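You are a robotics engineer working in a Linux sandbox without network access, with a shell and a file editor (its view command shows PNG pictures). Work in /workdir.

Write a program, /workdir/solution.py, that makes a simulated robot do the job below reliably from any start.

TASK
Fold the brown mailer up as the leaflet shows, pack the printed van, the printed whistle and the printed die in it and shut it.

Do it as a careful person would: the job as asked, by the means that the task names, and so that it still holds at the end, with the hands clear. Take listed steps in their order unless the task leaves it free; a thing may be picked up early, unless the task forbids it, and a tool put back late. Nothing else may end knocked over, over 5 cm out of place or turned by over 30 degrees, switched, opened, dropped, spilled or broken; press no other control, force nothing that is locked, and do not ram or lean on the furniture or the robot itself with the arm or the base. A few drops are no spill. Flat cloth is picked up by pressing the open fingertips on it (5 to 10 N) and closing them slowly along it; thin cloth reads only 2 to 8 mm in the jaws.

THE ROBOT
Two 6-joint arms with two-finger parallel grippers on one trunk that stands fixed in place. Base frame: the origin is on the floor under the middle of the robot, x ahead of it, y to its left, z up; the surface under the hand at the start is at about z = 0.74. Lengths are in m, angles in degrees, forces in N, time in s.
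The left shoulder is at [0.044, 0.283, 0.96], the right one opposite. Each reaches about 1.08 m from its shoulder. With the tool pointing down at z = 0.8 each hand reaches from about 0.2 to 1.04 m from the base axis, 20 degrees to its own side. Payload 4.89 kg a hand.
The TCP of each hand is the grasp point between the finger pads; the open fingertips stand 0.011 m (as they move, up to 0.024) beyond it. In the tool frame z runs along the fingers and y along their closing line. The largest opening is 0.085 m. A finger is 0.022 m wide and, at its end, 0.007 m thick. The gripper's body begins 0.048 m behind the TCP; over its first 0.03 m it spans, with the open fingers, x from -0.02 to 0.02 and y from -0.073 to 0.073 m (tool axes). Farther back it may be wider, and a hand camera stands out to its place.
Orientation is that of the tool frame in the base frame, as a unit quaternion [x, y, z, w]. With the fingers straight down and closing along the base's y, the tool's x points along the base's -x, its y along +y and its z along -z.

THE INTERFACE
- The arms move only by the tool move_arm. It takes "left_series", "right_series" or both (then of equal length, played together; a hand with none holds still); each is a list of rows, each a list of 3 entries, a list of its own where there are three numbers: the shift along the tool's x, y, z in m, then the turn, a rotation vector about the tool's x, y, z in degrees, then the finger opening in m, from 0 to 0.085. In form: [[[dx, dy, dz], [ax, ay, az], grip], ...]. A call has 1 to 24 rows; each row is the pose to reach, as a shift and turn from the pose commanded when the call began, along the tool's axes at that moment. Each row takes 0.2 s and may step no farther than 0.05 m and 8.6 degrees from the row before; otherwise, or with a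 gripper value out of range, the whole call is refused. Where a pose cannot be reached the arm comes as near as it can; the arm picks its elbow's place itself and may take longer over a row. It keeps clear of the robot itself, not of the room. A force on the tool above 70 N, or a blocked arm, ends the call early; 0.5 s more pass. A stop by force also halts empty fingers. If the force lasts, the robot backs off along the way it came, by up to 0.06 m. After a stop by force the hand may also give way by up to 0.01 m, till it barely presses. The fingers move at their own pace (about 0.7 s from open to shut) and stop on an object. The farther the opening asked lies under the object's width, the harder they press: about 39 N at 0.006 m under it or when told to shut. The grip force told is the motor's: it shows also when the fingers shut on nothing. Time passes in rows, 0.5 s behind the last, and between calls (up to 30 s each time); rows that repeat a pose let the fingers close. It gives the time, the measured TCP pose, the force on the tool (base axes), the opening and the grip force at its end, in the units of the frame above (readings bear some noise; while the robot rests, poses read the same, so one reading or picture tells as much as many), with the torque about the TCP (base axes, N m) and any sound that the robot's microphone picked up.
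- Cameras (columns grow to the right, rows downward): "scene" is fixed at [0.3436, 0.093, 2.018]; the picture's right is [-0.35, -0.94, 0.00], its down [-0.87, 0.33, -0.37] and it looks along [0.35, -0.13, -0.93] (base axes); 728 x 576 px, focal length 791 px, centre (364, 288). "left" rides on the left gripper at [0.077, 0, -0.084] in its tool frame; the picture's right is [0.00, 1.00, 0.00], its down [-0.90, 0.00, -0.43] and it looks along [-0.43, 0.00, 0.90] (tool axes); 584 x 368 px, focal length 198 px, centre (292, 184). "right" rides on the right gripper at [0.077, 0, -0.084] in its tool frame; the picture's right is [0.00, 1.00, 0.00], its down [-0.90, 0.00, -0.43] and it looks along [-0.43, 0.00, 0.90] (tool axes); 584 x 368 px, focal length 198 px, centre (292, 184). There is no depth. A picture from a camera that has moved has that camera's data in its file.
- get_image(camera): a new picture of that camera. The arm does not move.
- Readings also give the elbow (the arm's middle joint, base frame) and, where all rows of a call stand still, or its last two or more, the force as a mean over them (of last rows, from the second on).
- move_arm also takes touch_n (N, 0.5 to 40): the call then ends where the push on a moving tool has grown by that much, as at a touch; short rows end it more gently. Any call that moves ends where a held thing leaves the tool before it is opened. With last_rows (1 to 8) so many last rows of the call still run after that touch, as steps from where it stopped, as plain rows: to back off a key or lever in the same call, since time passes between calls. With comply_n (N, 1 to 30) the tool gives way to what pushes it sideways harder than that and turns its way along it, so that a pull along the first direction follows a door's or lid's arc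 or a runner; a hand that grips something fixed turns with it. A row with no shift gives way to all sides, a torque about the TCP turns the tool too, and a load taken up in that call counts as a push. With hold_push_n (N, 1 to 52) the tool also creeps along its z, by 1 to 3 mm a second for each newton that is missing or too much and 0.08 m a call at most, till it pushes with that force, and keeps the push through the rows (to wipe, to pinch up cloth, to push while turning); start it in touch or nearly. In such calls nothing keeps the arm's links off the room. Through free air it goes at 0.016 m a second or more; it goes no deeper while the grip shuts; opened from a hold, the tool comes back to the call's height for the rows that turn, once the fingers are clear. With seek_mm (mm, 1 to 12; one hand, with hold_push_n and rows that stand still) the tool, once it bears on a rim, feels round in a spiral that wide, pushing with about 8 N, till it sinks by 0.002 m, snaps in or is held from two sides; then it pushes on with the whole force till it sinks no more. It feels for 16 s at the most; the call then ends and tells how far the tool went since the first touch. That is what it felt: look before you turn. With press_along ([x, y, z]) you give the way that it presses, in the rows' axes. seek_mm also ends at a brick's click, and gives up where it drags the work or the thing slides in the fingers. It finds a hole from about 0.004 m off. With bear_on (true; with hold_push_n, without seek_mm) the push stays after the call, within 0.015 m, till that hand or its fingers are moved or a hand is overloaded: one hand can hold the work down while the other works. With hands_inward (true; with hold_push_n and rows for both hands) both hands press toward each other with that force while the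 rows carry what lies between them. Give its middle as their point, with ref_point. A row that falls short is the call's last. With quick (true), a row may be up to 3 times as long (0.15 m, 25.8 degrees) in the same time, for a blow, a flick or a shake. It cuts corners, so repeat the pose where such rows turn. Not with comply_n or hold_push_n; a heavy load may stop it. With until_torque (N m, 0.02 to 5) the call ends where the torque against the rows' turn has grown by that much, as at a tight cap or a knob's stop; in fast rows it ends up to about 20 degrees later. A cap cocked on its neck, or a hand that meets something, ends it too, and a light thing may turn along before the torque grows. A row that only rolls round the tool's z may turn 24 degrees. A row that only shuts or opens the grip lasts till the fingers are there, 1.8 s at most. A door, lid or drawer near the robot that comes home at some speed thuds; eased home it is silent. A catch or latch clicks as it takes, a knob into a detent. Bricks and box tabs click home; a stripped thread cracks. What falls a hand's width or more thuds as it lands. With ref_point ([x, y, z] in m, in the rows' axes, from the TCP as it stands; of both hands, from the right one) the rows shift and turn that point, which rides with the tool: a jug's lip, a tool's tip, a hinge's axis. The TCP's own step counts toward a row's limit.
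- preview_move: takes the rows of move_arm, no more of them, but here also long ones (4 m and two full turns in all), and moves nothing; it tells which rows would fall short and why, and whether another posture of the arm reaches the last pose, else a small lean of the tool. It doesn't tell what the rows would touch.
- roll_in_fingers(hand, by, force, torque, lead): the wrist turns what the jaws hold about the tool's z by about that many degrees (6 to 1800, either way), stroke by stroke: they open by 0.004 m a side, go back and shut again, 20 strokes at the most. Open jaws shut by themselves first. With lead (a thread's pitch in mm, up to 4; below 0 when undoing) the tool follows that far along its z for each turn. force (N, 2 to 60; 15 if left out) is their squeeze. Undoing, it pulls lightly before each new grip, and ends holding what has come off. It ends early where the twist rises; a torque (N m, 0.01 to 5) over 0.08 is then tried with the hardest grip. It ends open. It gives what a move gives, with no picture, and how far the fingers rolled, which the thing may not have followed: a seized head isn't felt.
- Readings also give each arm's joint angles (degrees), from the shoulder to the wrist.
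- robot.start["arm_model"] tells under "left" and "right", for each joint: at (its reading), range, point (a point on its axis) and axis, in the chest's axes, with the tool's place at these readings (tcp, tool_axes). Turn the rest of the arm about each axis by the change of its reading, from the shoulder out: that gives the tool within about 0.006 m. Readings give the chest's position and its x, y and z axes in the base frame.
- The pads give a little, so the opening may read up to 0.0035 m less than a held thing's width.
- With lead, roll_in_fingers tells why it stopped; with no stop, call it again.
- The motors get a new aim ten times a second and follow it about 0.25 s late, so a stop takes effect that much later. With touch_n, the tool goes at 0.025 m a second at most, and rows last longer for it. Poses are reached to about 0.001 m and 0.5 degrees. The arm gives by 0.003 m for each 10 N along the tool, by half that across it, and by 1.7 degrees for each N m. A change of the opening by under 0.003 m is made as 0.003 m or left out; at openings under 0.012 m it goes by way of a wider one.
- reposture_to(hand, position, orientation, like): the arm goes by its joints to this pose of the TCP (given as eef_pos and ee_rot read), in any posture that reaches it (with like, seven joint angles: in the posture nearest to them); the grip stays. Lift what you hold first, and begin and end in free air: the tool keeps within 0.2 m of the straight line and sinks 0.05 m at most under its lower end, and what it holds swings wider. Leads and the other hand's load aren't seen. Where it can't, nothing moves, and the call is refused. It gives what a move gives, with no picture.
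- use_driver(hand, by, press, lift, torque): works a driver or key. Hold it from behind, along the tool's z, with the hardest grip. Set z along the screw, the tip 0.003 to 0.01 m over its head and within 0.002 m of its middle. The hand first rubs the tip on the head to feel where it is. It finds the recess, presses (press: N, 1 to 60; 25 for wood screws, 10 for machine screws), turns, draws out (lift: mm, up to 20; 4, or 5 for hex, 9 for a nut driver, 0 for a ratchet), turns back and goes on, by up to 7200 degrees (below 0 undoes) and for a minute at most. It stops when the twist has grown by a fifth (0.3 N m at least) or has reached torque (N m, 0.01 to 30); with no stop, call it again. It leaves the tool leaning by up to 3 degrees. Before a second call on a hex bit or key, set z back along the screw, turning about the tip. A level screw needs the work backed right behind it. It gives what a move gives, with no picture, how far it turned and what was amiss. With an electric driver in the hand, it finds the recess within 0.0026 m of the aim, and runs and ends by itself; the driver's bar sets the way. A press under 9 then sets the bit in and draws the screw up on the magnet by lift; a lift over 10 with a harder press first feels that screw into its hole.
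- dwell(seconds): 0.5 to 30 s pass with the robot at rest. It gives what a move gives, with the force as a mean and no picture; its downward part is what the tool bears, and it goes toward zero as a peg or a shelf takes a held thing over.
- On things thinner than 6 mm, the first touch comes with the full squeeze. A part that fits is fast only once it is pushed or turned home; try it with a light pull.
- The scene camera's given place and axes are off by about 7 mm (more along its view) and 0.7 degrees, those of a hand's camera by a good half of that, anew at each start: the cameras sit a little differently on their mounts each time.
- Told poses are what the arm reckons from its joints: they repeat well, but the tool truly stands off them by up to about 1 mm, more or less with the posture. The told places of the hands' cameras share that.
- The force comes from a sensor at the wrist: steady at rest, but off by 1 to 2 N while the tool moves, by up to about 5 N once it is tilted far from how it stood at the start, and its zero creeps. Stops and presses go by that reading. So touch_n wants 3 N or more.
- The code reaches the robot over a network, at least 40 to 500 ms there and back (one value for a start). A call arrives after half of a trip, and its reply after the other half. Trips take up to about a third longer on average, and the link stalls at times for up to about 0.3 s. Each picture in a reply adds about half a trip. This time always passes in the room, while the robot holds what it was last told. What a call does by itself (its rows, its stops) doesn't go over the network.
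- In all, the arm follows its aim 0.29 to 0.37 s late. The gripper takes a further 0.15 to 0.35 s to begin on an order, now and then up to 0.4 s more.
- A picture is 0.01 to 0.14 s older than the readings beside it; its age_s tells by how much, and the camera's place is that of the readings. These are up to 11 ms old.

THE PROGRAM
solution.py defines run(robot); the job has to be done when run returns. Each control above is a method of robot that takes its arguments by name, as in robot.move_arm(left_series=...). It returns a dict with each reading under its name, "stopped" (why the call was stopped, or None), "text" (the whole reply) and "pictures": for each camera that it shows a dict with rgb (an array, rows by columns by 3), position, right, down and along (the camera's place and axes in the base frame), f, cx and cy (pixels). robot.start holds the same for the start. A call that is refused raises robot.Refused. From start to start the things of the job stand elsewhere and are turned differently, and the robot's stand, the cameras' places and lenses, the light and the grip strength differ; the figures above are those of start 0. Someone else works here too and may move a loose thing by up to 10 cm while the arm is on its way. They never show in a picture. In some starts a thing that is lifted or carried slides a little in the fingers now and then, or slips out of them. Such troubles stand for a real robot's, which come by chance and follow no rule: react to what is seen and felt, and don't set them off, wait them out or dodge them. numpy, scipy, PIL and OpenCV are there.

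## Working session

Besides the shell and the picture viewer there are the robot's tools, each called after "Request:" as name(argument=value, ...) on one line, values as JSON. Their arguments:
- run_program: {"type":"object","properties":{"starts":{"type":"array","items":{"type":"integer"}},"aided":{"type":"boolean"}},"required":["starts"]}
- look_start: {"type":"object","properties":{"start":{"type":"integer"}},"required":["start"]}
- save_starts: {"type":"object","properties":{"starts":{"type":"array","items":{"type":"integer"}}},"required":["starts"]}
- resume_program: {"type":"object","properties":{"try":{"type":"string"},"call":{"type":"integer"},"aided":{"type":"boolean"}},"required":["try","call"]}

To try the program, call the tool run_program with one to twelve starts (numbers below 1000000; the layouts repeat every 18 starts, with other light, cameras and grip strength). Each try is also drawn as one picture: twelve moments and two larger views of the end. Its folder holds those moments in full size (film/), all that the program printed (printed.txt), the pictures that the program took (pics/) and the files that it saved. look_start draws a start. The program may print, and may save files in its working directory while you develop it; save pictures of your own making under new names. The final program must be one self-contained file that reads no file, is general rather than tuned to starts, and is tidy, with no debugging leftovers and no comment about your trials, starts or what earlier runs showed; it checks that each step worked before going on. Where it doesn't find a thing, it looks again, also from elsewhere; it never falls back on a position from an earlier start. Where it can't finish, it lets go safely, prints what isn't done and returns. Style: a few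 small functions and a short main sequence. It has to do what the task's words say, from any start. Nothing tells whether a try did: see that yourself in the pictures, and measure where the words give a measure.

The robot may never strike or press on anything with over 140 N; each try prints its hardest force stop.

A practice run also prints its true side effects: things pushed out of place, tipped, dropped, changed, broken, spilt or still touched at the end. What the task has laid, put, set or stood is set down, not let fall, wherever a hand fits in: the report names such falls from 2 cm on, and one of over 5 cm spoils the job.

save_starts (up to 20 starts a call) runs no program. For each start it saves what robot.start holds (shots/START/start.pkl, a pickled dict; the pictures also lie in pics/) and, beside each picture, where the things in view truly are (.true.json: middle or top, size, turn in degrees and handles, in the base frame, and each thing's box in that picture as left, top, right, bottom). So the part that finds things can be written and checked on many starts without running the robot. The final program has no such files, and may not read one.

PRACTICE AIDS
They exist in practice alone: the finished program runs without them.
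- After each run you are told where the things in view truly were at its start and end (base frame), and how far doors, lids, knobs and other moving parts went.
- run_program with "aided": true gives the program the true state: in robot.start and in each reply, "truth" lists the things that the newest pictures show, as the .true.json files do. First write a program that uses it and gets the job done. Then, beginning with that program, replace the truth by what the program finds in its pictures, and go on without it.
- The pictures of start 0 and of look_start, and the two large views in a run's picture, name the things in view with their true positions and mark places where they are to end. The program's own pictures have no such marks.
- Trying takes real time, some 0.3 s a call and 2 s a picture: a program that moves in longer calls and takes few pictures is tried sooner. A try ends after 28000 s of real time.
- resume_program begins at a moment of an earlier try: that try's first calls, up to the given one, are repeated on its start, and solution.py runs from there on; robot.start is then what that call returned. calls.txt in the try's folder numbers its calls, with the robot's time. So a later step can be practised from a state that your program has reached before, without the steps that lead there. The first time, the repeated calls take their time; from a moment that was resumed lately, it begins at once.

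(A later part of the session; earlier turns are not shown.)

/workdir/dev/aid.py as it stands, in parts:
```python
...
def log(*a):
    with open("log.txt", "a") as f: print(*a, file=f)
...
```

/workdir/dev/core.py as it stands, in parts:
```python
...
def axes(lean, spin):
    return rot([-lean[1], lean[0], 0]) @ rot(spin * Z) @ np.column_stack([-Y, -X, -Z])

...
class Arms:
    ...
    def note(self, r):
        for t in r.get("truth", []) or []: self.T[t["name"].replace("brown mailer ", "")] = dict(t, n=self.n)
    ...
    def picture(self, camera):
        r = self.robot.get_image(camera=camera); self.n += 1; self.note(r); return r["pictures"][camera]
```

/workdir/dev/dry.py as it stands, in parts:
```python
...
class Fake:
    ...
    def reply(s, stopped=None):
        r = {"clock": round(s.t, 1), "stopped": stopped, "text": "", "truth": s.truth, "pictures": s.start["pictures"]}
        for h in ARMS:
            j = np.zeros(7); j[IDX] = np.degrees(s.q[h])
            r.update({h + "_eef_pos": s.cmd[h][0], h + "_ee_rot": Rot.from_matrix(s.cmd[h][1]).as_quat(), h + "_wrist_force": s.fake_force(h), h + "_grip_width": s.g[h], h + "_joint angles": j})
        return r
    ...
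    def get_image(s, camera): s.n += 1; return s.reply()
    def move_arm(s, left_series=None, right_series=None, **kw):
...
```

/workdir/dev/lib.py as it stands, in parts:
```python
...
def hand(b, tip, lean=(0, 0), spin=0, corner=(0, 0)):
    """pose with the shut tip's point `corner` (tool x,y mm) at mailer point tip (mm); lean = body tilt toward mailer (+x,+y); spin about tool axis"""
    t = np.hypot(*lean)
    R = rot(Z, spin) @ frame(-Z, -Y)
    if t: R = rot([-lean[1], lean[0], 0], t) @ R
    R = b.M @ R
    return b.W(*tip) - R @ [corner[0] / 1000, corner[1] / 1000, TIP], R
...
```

View /workdir/v/a.png

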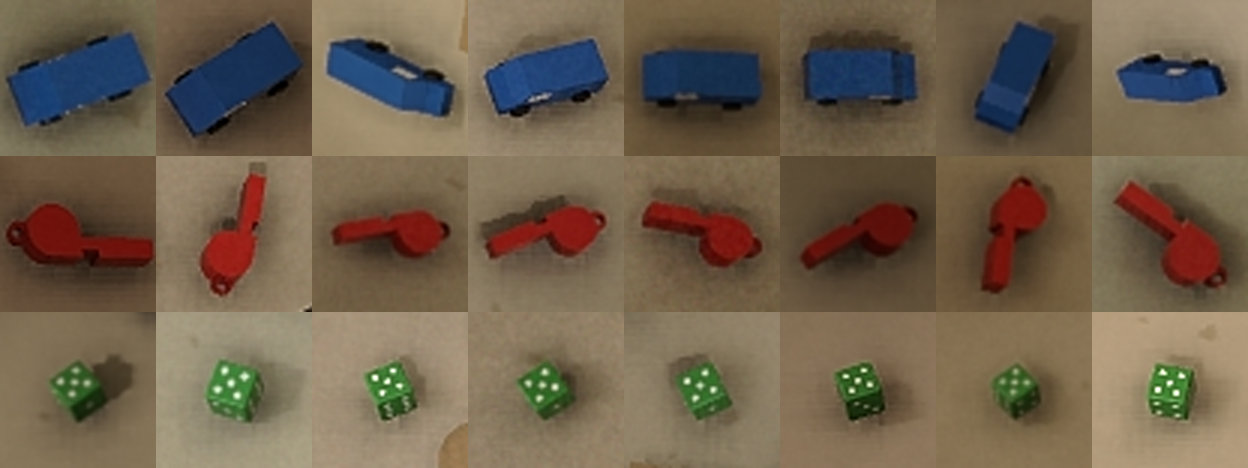

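```bash
cd /workdir; mkdir -p src; cat > src/1_arms.py <<'E'
"""Folds the brown mailer up, packs the van, the whistle and the die in it and shuts it.

Lengths are in mm and angles in degrees, in the table frame: x to the robot's right, y ahead, z up from the table.
A way (waypoint) is [tip x, y, z, lean toward x, lean toward y, spin about the fingers, finger gap]. A side is 1 for
right and -1 for left. Card springs back, so each flap is folded far enough past square to come to rest upright.
"""
import re

import cv2
import numpy as np
from numpy.lib.stride_tricks import sliding_window_view
from scipy.ndimage import map_coordinates
from scipy.optimize import least_squares
from scipy.spatial.transform import Rotation

X, Y, Z = np.eye(3)
HANDS = {1: "right", -1: "left"}
TO_BASE = np.column_stack([-Y, X, Z])
TABLE = np.array([0, 0, 0.74])


class Failed(Exception):
    """A step did not work."""


# ---------------------------------------------------------------- geometry

def sin(angle):
    return np.sin(np.radians(angle))


def cos(angle):
    return np.cos(np.radians(angle))


def wrap(angle, period=360):
    return (angle + period / 2) % period - period / 2


def rot(vector):
    return Rotation.from_rotvec(np.array(vector, float), degrees=True).as_matrix()


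def rotvec(R):
    return Rotation.from_matrix(R).as_rotvec(degrees=True)


def tool_axes(lean, spin):
    """With no lean and no spin the fingers point down and close along x, and the camera is on the robot's side."""
    return rot([-lean[1], lean[0], 0]) @ rot(spin * Z) @ np.column_stack([-Y, -X, -Z])


def finger_length(gap):
    """How far the fingertips stand beyond the TCP."""
    return 57.15 * np.sqrt(1 - (gap / 114.3 - 0.106) ** 2) - 32.6


def tool_pose(way):
    R = tool_axes(way[3:5], way[5])
    return way[:3] - finger_length(way[6]) * R[:, 2], R


def shifted(way, shift):
    return way + np.r_[shift, 0, 0, 0, 0]


class Place:
    """A frame that lies on the table. With side -1 it is mirrored, so that one move serves either hand."""

    def __init__(self, x=0, y=0, turn=0, side=1):
        self.origin, self.turn, self.side = np.array([x, y, 0.0]), turn, side
        self.R = rot(turn * Z) @ np.diag([side, 1, 1])

    def point(self, local):
        return self.origin + np.asarray(local, float) @ self.R.T

    def local(self, point):
        return (point - self.origin) @ self.R

    def seen_from(self, side):
        return Place(*self.origin[:2], self.turn, side)

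    def way(self, tip, lean=(0, 0), spin=0, gap=0):
        return np.r_[self.point(tip), self.R[:2, :2] @ lean, self.side * spin + self.turn, gap]


# ---------------------------------------------------------------- the robot

class Arms:
    """Moves the hands through ways, and keeps what is known of the cameras' errors."""

    def __init__(self, robot):
        self.robot, self.reply = robot, robot.start
        self.n, self.T = 0, {}; note(self, robot.start)  #dev
        self.aim = {side: self.measured(side, min(self.gap(side), 85)) for side in HANDS}
        self.errors = {camera: np.zeros(6) for camera in ("scene", "left", "right")}

    def read(self, side, name):
        return np.array(self.reply[f"{HANDS[side]}_{name}"])

    def force(self, side):
        return self.read(side, "wrist_force") @ TO_BASE

    def gap(self, side):
        return 1000 * self.read(side, "grip_width")

    def measured(self, side, gap):
        R = TO_BASE.T @ Rotation.from_quat(self.read(side, "ee_rot")).as_matrix()
        tip = 1000 * (self.read(side, "eef_pos") - TABLE) @ TO_BASE + finger_length(gap) * R[:, 2]
        slant = np.hypot(*R[:2, 2]) + 1e-9
        lean = -R[:2, 2] / slant * np.degrees(np.arctan2(slant, -R[2, 2]))
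        joints = self.read(side, "joint angles")
        about = joints[0] - joints[-1]
        return np.r_[tip, lean, about + wrap(-rotvec(tool_axes(lean, 0).T @ R)[2] - about), gap]

    def path(self, side, ways, step):
        """The ways, with more between them so that no row is too long."""
        path, last = [], self.aim[side]
        for way in ways:
            change = way - last
            angle = np.linalg.norm(change[3:5]) + abs(change[5])
            count = int(max((np.linalg.norm(change[:3]) + 0.45 * angle) / step, angle / 7, abs(change[6]) / 20)) + 1
            path += [last + change * (k + 1) / count for k in range(count)]
            last = way
        return path

    def rows(self, side, path):
        p0, R0 = tool_pose(self.aim[side])
        return [[((p - p0) @ R0 / 1000).tolist(), rotvec(R0.T @ R).tolist(), float(np.clip(way[6], 0, 85)) / 1000]
                for way, (p, R) in zip(path, map(tool_pose, path))]

    def move(self, ways, step=35, rest=0, carrying=False, **options):
        """Moves hands together, each through its ways. True if a touch, or losing the load, ended the move."""
        paths = {side: self.path(side, ways[side], step) for side in ways}
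        count = max(map(len, paths.values())) + rest
        paths = {side: (path + path[-1:] * count)[:count] for side, path in paths.items()}
        for first in range(0, count, 24):
            parts = {side: path[first:first + 24] for side, path in paths.items()}
            series = {f"{HANDS[side]}_series": self.rows(side, part) for side, part in parts.items()}
            self.reply = self.robot.move_arm(**series, **options)
            self.n += 1; text(self)  #dev
            stopped, short = self.reply["stopped"], "short by" in self.reply["text"]
            for side, part in parts.items():
                self.aim[side] = self.measured(side, part[-1][6]) if stopped or short else part[-1]
            if stopped and "left the tool" in stopped and not carrying:
                done = first + int(re.search(r"row (\d+)", stopped).group(1))
                log("   resumed after", stopped[:60])  #dev
                return self.move({side: path[max(0, done - 2):] for side, path in paths.items()}, step, **options)
            if stopped and ("left the tool" in stopped or "touch_n" in options):
                return True
            if stopped or short:
                raise Failed(stopped or "a pose is out of reach")
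        return False

    def go(self, side, *ways, **options):
        return self.move({side: ways}, **options)

    def shift(self, side, shift, **options):
        return self.go(side, shifted(self.aim[side], shift), **options)

    def touch(self, side, depth, **options):
        if not self.shift(side, -depth * Z, touch_n=4, **options):
            raise Failed(f"the {HANDS[side]} hand found nothing under it")

    def press(self, side, direction, force, zero):
        """Goes on along a direction, in small steps, till the hand presses with that force."""
        for _ in range(9):
            missing = force + (self.force(side) - zero) @ direction
            log("   missing", round(missing, 1), np.round(self.force(side) - zero, 1), np.round(self.measured(side, 0)[:3], 1))  #dev2
            if missing < 1.5:
                return self.aim[side]
            self.shift(side, 0.33 * missing * direction, rest=2)
        raise Failed(f"the {HANDS[side]} hand found nothing to press on")

    def hold(self, side, force):
        """Bears down on what lies under the fingertips, till the hand is moved again."""
        zero = self.force(side)
        self.touch(side, 25)
        self.press(side, -Z, force, zero)

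    def views(self, *cameras):
        return [View(camera, self.robot.get_image(camera=camera)["pictures"][camera], self.errors[camera])
                for camera in cameras]

E
cat > src/2_vision.py <<'E'

# ---------------------------------------------------------------- the mailer's shape

def symmetric(half):
    return np.array(half + [(-x, y) for x, y in half[::-1]])


def pair(name, parent, x, outline):
    return {(name, side): ((parent, side) if parent in ("outer", "top") else parent, side * x * X, -side * Y,
                           np.array(outline) * (side, 1)) for side in HANDS}


# Each panel of the flat blank, from the middle of its floor with the lid toward +y:
# the panel that it hangs on, a point on that crease, the crease's axis, and its outline.
PANELS = {
    "floor": (None, 0 * X, X, symmetric([(83.3, -51.5), (83.3, 51.5)])),
    "front": ("floor", -51.5 * Y, -X, symmetric([(80, -108.5), (80, -51.5)])),
    "back": ("floor", 51.5 * Y, X, symmetric([(80, 51.5), (80, 109.5)])),
    "lid": ("back", 109.5 * Y, X, symmetric([(72, 109.5), (72, 209)])),
    "tuck": ("lid", 209 * Y, X, symmetric([(67, 209), (67, 245), (61.5, 255.5), (50, 260.5)])),
    **pair("front ear", "front", 80, [(80, -54.5), (127, -55.5), (127, -91), (101, -105), (80, -107)]),
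    **pair("back ear", "back", 80, [(80, 54.5), (127, 55.5), (127, 92), (101, 106), (80, 108)]),
    **pair("outer", "floor", 83.3, [(83.3, -53), (141.3, -53), (141.3, 53), (83.3, 53)]),
    **pair("top", "outer", 141.3, [(141.3, -51), (148.1, -51), (148.1, 51), (141.3, 51)]),
    **pair("inner", "top", 148.1, [(148.1, -49), (204.5, -46), (204.5, 46), (148.1, 49)]),
    **pair("wing", "lid", 72, [(72, 111.5), (85, 116), (100, 128), (120, 153), (120, 186), (72, 202)]),
}


def panel_corners(folds):
    """The corners of both faces of each panel, for the given angles of the creases."""
    frames, corners = {None: (np.eye(3), 1.5 * Z)}, []
    for name, (parent, point, axis, outline) in PANELS.items():
        (R0, t0), R = frames[parent], rot(axis * folds.get(name, 0))
        R, t = frames[name] = R0 @ R, t0 + R0 @ (point - R @ point)
        corners.append(np.array([(x, y, z) for z in (-1.5, 1.5) for x, y in outline]) @ R.T + t)
    return corners


# ---------------------------------------------------------------- seeing

CELL = 4
MAP = np.stack(np.broadcast_arrays(np.arange(-560, 640, CELL), np.arange(280, 1360, CELL)[:, None], 0), -1)
CAMERA_SPREAD = np.array([5, 5, 9, 0.6, 0.6, 0.6])
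# For each item: its strongest colour channel, by how much that leads, and its length, width and height.
ITEMS = {"van": (2, 0.15, (53, 23, 20)), "whistle": (0, 0.7, (59, 22, 17)), "die": (1, 0.12, (20, 20, 20))}


class View:
    """One picture. Its error is how the camera truly sits on its mount: a shift and a turn in the camera's axes."""

    def __init__(self, camera, picture, error):
        self.camera, self.error, self.f = camera, error, picture["f"]
        self.eye = 1000 * (np.array(picture["position"]) - TABLE) @ TO_BASE
        self.axes = TO_BASE.T @ np.column_stack([picture[axis] for axis in ("right", "down", "along")])
        self.centre = np.array([picture["cx"], picture["cy"]]) - 0.5
        self.logs = np.log(cv2.GaussianBlur(np.float32(picture["rgb"]), (0, 0), 0.7) + 8)
        self.brown = self.logs @ np.float32([2, -1, -1])

    def pixels(self, points):
        seen = ((points - self.eye) @ self.axes - self.error[:3]) @ rot(self.error[3:])
        return self.centre + self.f * seen[..., :2] / np.maximum(seen[..., 2:], 20)

    def points(self, pixels, height):
        eye = self.eye + self.axes @ self.error[:3]
        rays = np.c_[(pixels - self.centre) / self.f, np.ones(len(pixels))] @ (self.axes @ rot(self.error[3:])).T
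        return eye + rays * (height - eye[2]) / np.minimum(rays[:, 2:], -0.01)


def sample(image, pixels):
    return map_coordinates(image, [pixels[..., 1], pixels[..., 0]], order=1, cval=np.nan)


def cells(points):
    return np.int32(np.round((points - MAP[0, 0])[..., :2] / CELL))


def covered(panels):
    """The cells of the table's map that lie under the given panels."""
    mask = np.zeros(MAP.shape[:2], np.uint8)
    for corners in panels:
        cv2.fillConvexPoly(mask, cv2.convexHull(cells(corners)), 1)
    return mask


def table_edge(view):
    """How far ahead the table begins: where the dark floor gives way to it."""
    ahead = np.arange(450.0, 760)
    light = sample(view.logs[..., 1], view.pixels(np.stack(np.broadcast_arrays(MAP[0, 60:220, 0], ahead[:, None], 0), -1)))
    rise = np.clip(np.nan_to_num(light[6:] - light[:-6]), -1, 1).mean(1)
    if rise.max() < 0.1:
        raise Failed("the table's edge is not to be seen")
    return ahead[3 + np.convolve(rise, np.ones(5), "same").argmax()]


def search_mailer(view, folds, turns):
    """The rough place of the mailer: where its shape is brownest against a rim round it."""
    brown = sample(view.brown, view.pixels(MAP))
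    brown = np.float32(np.clip(np.nan_to_num(brown - np.nanmedian(brown[80:200, 80:250])), -0.1, 0.6))
    found, panels = [], panel_corners(folds)
    for turn in turns:
        trial = Place(*MAP[100, 140, :2], turn)
        shape = covered(view.points(view.pixels(trial.point(corners)), 0) for corners in panels)[20:181, 60:221]
        rim = cv2.dilate(shape, np.ones((11, 11))) - shape
        kernel = np.float32(shape / shape.sum() - rim / rim.sum())
        _, score, _, (column, row) = cv2.minMaxLoc(cv2.filter2D(brown, -1, kernel, borderType=cv2.BORDER_CONSTANT))
        found.append((score, *MAP[row, column, :2], turn))
    return Place(*max(found)[1:])


def silhouette(view, panels):
    """Spots along the outline that the panels show in a view: weights on the corners, pixels and outward normals."""
    cover, spots, first = np.zeros(view.brown.shape, np.float32), [], 0
    corners = np.vstack(panels)
    pixels = view.pixels(corners)
    for panel in panels:
        hull = first + cv2.convexHull(np.float32(pixels[first:first + len(panel)]), returnPoints=False)[:, 0]
        cv2.fillConvexPoly(cover, np.int32(pixels[hull] * 8), 1, shift=3)
        for a, b in zip(hull, np.roll(hull, -1)):
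            edge, count = pixels[b] - pixels[a], int(np.linalg.norm(corners[b] - corners[a]) / 6)
            for share in (np.arange(count) + 0.5) / max(count, 1):
                weights = np.zeros(len(corners))
                weights[[a, b]] = 1 - share, share
                spots.append((weights, np.array([edge[1], -edge[0]]) / (np.linalg.norm(edge) + 1e-9)))
        first += len(panel)
    weights, normals = map(np.array, zip(*spots))
    pixels = view.pixels(weights @ corners)
    free = (sample(cover, pixels + 3 * normals) == 0) & (sample(cover, pixels + 5 * normals) == 0)
    return weights[free], pixels[free], normals[free]


def card_edges(view, pixels, normals, search):
    """How far out along each normal the brown of the card ends; nan where no such edge shows."""
    steps = np.arange(-search - 2, search + 2.1, 0.5)
    profiles = sample(view.brown, pixels[:, None] + steps[:, None] * normals[:, None])
    drop = np.nan_to_num(sliding_window_view(profiles, 9, axis=1) @ np.array([1, 2, 2, 1, 0, -1, -2, -2, -1]) / 6)
    best = np.clip(drop.argmax(1), 1, drop.shape[1] - 2)
    before, peak, after = (drop[np.arange(len(drop)), best + k] for k in (-1, 0, 1))
    offset = steps[best + 4] + 0.25 * (after - before) / np.maximum(2 * peak - before - after, 1e-6)
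    return np.where((peak > 0.12) & (peak >= np.maximum(before, after)), offset, np.nan)


def fit_mailer(views, box, folds, loose=(), calibrate=False):
    """Fits the mailer's place, its loose creases and, if asked, the cameras' errors to the outlines in the views.

    Returns the place, the creases' angles and the share of the outline that was found where the fit has it.
    """
    errors = {view.camera: view.error for view in views} if calibrate else {}
    known = np.r_[box.origin[:2], box.turn, [folds[name] for name in loose]]
    prior = np.r_[known, np.zeros(6 * len(errors))]
    spread = np.concatenate([[100] * 3, [15] * len(loose)] + [CAMERA_SPREAD * (1 if c == "scene" else 0.6) for c in errors])

    def panels(x):
        for error, value in zip(errors.values(), x[len(known):].reshape(-1, 6)):
            error[:] = value
        return [Place(*x[:3]).point(corners) for corners in panel_corners({**folds, **dict(zip(loose, x[3:]))})]

    def misses(x):
        corners = np.vstack(panels(x))
        return np.concatenate([((view.pixels(weights @ corners) - pixels) * normals).sum(1) - found
                               for view, (weights, pixels, normals), found in zip(views, spots, edges)])

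    def costs(x):
        miss = np.nan_to_num(misses(x)) / (search / 4)
        return np.r_[search / 6 * np.sign(miss) * np.sqrt(np.log1p(miss ** 2)), (x - prior) / spread]

    x = np.concatenate([known, *errors.values()])
    for search in (14, 9, 6, 4, 3):
        spots = [silhouette(view, panels(x)) for view in views]
        edges = [card_edges(view, pixels, normals, search) for view, (_, pixels, normals) in zip(views, spots)]
        x = least_squares(costs, x, x_scale=np.minimum(spread, 3), max_nfev=8).x
    match = np.mean(np.abs(np.nan_to_num(misses(x), nan=9)) < 2)
    fit_mailer.last = spots, misses(x)  #dev
    return Place(x[0], x[1], wrap(x[2])), {**folds, **dict(zip(loose, x[3:]))}, match


def item_blobs(view, name):
    channel, lead, _ = ITEMS[name]
    mask = np.uint8(view.logs[..., channel] - np.delete(view.logs, channel, 2).max(2) > lead)
    mask = cv2.morphologyEx(mask, cv2.MORPH_CLOSE, np.ones((3, 3)))
    return [blob for blob in cv2.findContours(mask, cv2.RETR_EXTERNAL, cv2.CHAIN_APPROX_NONE)[0] if cv2.contourArea(blob) > 25]


def find_item(view, name):
    """The item's place, with y along its length, and the point to grip it by; None if the view does not show it."""
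    (length, width, height), found = ITEMS[name][2], []
    for blob in item_blobs(view, name):
        foot, top = (cv2.convexHull(np.float32(view.points(blob[:, 0], z)[:, :2])) for z in (3, height - 3))
        area, footprint = cv2.intersectConvexConvex(foot, top)
        if area > 100:
            (x, y), sides, turn = cv2.minAreaRect(footprint)
            miss = abs(max(sides) - length) + abs(min(sides) - width)
            if miss < 16 and -450 < x < 560 and 500 < y < 1150:
                turn = wrap(turn + 90 * (sides[0] > sides[1]), 180 if length > width else 90)
                found.append((miss, Place(x, y, turn), blob))
    if not found:
        return None
    _, place, blob = min(found, key=lambda entry: entry[0])
    find_item.last = _  #dev
    filled = cv2.drawContours(np.zeros(view.brown.shape, np.uint8), [blob], 0, 1, -1)
    bulk = cv2.moments(cv2.distanceTransform(filled, cv2.DIST_L2, 5) ** 3)
    thickest = view.points(np.array([[bulk["m10"], bulk["m01"]]]) / bulk["m00"], height / 2)[0]
    return place, place.point(place.local(thickest) * Y)

E
cat > dev/vt.py <<'E'
import sys, glob, json, time, pickle
exec(open("/workdir/src/1_arms.py").read()); exec(open("/workdir/src/2_vision.py").read())
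np.set_printoptions(suppress=True, linewidth=200, precision=1)
def load(f, error=None):
    j = json.load(open(f[:-4] + ".json")); j["rgb"] = cv2.imread(f)[..., ::-1].copy()
    v = View(f[:-4].split("_")[-1], j, np.zeros(6) if error is None else error); v.rgb = j["rgb"]; return v
def things(n): return {t["name"]: t for t in json.load(open(f"/workdir/shots/{n}/pics/000_scene.true.json"))["things"]}
def place(m): return Place(-m["centre"][1] * 1000, m["centre"][0] * 1000, wrap(m["yaw"] + 90))
def draw(views, zoom=2):
    out = []; spots, miss = fit_mailer.last; k = 0
    for v, (w, p, n) in zip(views, spots):
        im = cv2.resize(v.rgb, None, fx=zoom, fy=zoom, interpolation=cv2.INTER_CUBIC)
        for q, e in zip(p, miss[k:]): cv2.circle(im, tuple(np.int32((q + 0.5) * zoom)), 1, (255, 0, 0) if np.isnan(e) else (0, 255, 0) if abs(e) < 2 else (0, 0, 255), -1)
        k += len(p); out.append(im[..., ::-1])
    return out
E
cat > /tmp/a.py <<'E'
exec(open("/workdir/dev/vt.py").read())
for n in range(18):
    vs = [load(f"shots/{n}/pics/000_{c}.png") for c in ("scene", "left", "right")]; T = things(n)
    b = fit_mailer(vs[:1], search_mailer(vs[0], {}, range(-180, 180, 5)), {}, calibrate=True)[0]
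    b, _, m = fit_mailer(vs, b, {}, calibrate=True); o = f"{n} {b.origin[:2] - place(T['brown mailer']).origin[:2]} {m:.2f} edge {table_edge(vs[0])}"
    for k in ITEMS:
        t = place(T["printed " + k]); o += " | " + k[0]
        for v in vs:
            r = find_item(v, k)
            o += " -" if r is None else f" ({np.linalg.norm(r[0].origin - t.origin):.0f},{wrap(r[0].turn - t.turn + 90, 90 if k == 'die' else 180):.0f},g{np.linalg.norm(r[1] - r[0].origin):.0f},m{find_item.last:.0f})"
    print(o)
E
python /tmp/a.py
```

```text
0 [-0.8  2.6] 0.96 edge 585.0 | v (3,-1,g0,m2) (3,-1,g1,m2) (4,2,g1,m2) | w (6,-19,g11,m9) (5,-21,g1,m5) (2,-2,g10,m11) | d (4,-1,g0,m3) (5,13,g0,m2) (6,-5,g0,m3)
1 [2.3 0.4] 0.94 edge 585.0 | v (3,-0,g2,m2) (5,-1,g6,m3) (3,-0,g3,m1) | w (1,-6,g11,m6) - - | d (3,-0,g0,m1) - -
2 [-1.9  0.8] 0.88 edge 585.0 | v (3,-2,g2,m1) (5,-2,g1,m11) (5,6,g3,m4) | w (4,-1,g10,m5) - - | d (2,1,g0,m2) - -
3 [ 0.3 -1.3] 0.89 edge 584.0 | v (1,1,g1,m2) (6,5,g1,m15) (4,-9,g0,m12) | w (5,-23,g10,m7) (1,-1,g7,m9) (2,0,g9,m7) | d (0,-2,g0,m2) (2,2,g0,m7) (3,2,g0,m5)
4 [2.9 0.4] 0.93 edge 584.0 | v (3,0,g1,m3) - (6,-0,g0,m3) | w (2,0,g11,m5) (2,-2,g12,m8) (4,-5,g7,m7) | d (3,3,g0,m1) (3,3,g0,m3) (3,-32,g0,m4)
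5 [-2.  -1.4] 0.90 edge 584.0 | v (3,0,g0,m3) (1,3,g3,m2) (2,0,g2,m1) | w (3,-11,g9,m5) (3,1,g5,m11) (4,-23,g6,m11) | d (3,3,g0,m2) (3,-0,g1,m4) -
6 [-3.2  0.2] 0.89 edge 585.0 | v (4,-0,g5,m2) - (3,-4,g0,m9) | w (6,1,g10,m6) - (11,-20,g4,m10) | d (4,-0,g0,m2) (4,6,g0,m5) (5,3,g0,m6)
7 [-2.9 -1.5] 0.87 edge 634.0 | v (5,1,g0,m2) - (4,3,g1,m2) | w (5,-1,g8,m2) - (3,-0,g8,m10) | d (3,1,g0,m3) (6,23,g1,m3) (4,-5,g0,m5)
8 [ 4.8 -2.2] 0.95 edge 581.0 | v (5,-0,g2,m1) - (5,-1,g2,m1) | w (7,-16,g10,m4) (13,-20,g6,m16) (6,-6,g11,m14) | d (6,2,g0,m2) (4,-11,g0,m9) (5,-22,g1,m6)
9 [-1.4  1.2] 0.89 edge 586.0 | v (4,-0,g1,m3) (6,-3,g0,m16) (5,2,g6,m1) | w (5,-4,g8,m5) - (6,-7,g4,m9) | d (2,0,g0,m1) (2,-2,g1,m5) -
10 [-0.8 -3.4] 0.90 edge 632.0 | v (4,3,g2,m3) (6,10,g1,m10) (1,0,g1,m5) | w (8,-20,g8,m6) - (8,-21,g5,m15) | d (2,8,g0,m4) (3,-10,g1,m6) -
11 [0.5 0.1] 0.90 edge 584.0 | v (2,0,g0,m1) (5,-1,g1,m3) (4,-3,g1,m1) | w (5,-21,g9,m5) (7,-23,g4,m15) (8,-17,g8,m9) | d (1,2,g1,m5) (1,3,g0,m2) (1,3,g1,m4)
12 [-2.3  0.6] 0.91 edge 585.0 | v (2,-2,g2,m2) (1,0,g3,m2) (0,-1,g2,m8) | w (6,-20,g12,m9) (6,-18,g5,m8) (3,-3,g8,m12) | d (3,-7,g0,m1) (5,-0,g0,m3) (4,7,g0,m5)
13 [-3.4 -1.4] 0.89 edge 582.0 | v (6,0,g1,m5) - - | w (5,-10,g7,m2) (6,-4,g5,m11) (8,-18,g5,m13) | d (6,5,g0,m2) (4,-9,g1,m8) (5,-9,g1,m6)
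14 [-2.2  3.2] 0.92 edge 587.0 | v (4,3,g2,m2) (4,7,g2,m3) (4,-2,g5,m3) | w (4,-4,g10,m8) (6,2,g12,m8) (1,-22,g7,m14) | d (5,4,g0,m1) (5,1,g1,m4) (7,9,g0,m5)
15 [ 0.  -1.4] 0.90 edge 584.0 | v (1,4,g1,m2) (1,2,g2,m2) (3,-1,g1,m15) | w (4,-19,g11,m5) (3,1,g11,m7) (2,-0,g6,m11) | d (1,3,g0,m1) (1,-4,g0,m3) -
16 [1. 2.] 0.90 edge 584.0 | v (2,-1,g1,m1) (4,0,g2,m3) (3,-1,g1,m4) | w (3,-22,g8,m4) (4,-3,g4,m10) (4,-23,g5,m6) | d (4,4,g0,m3) (4,0,g0,m4) (4,-2,g0,m7)
17 [-0.7 -3.8] 0.88 edge 582.0 | v (5,1,g1,m4) (8,1,g0,m16) (5,2,g4,m9) | w (5,-21,g9,m7) - (2,-5,g11,m15) | d (2,6,g0,m1) (0,-2,g1,m4) (3,-6,g0,m3)
```

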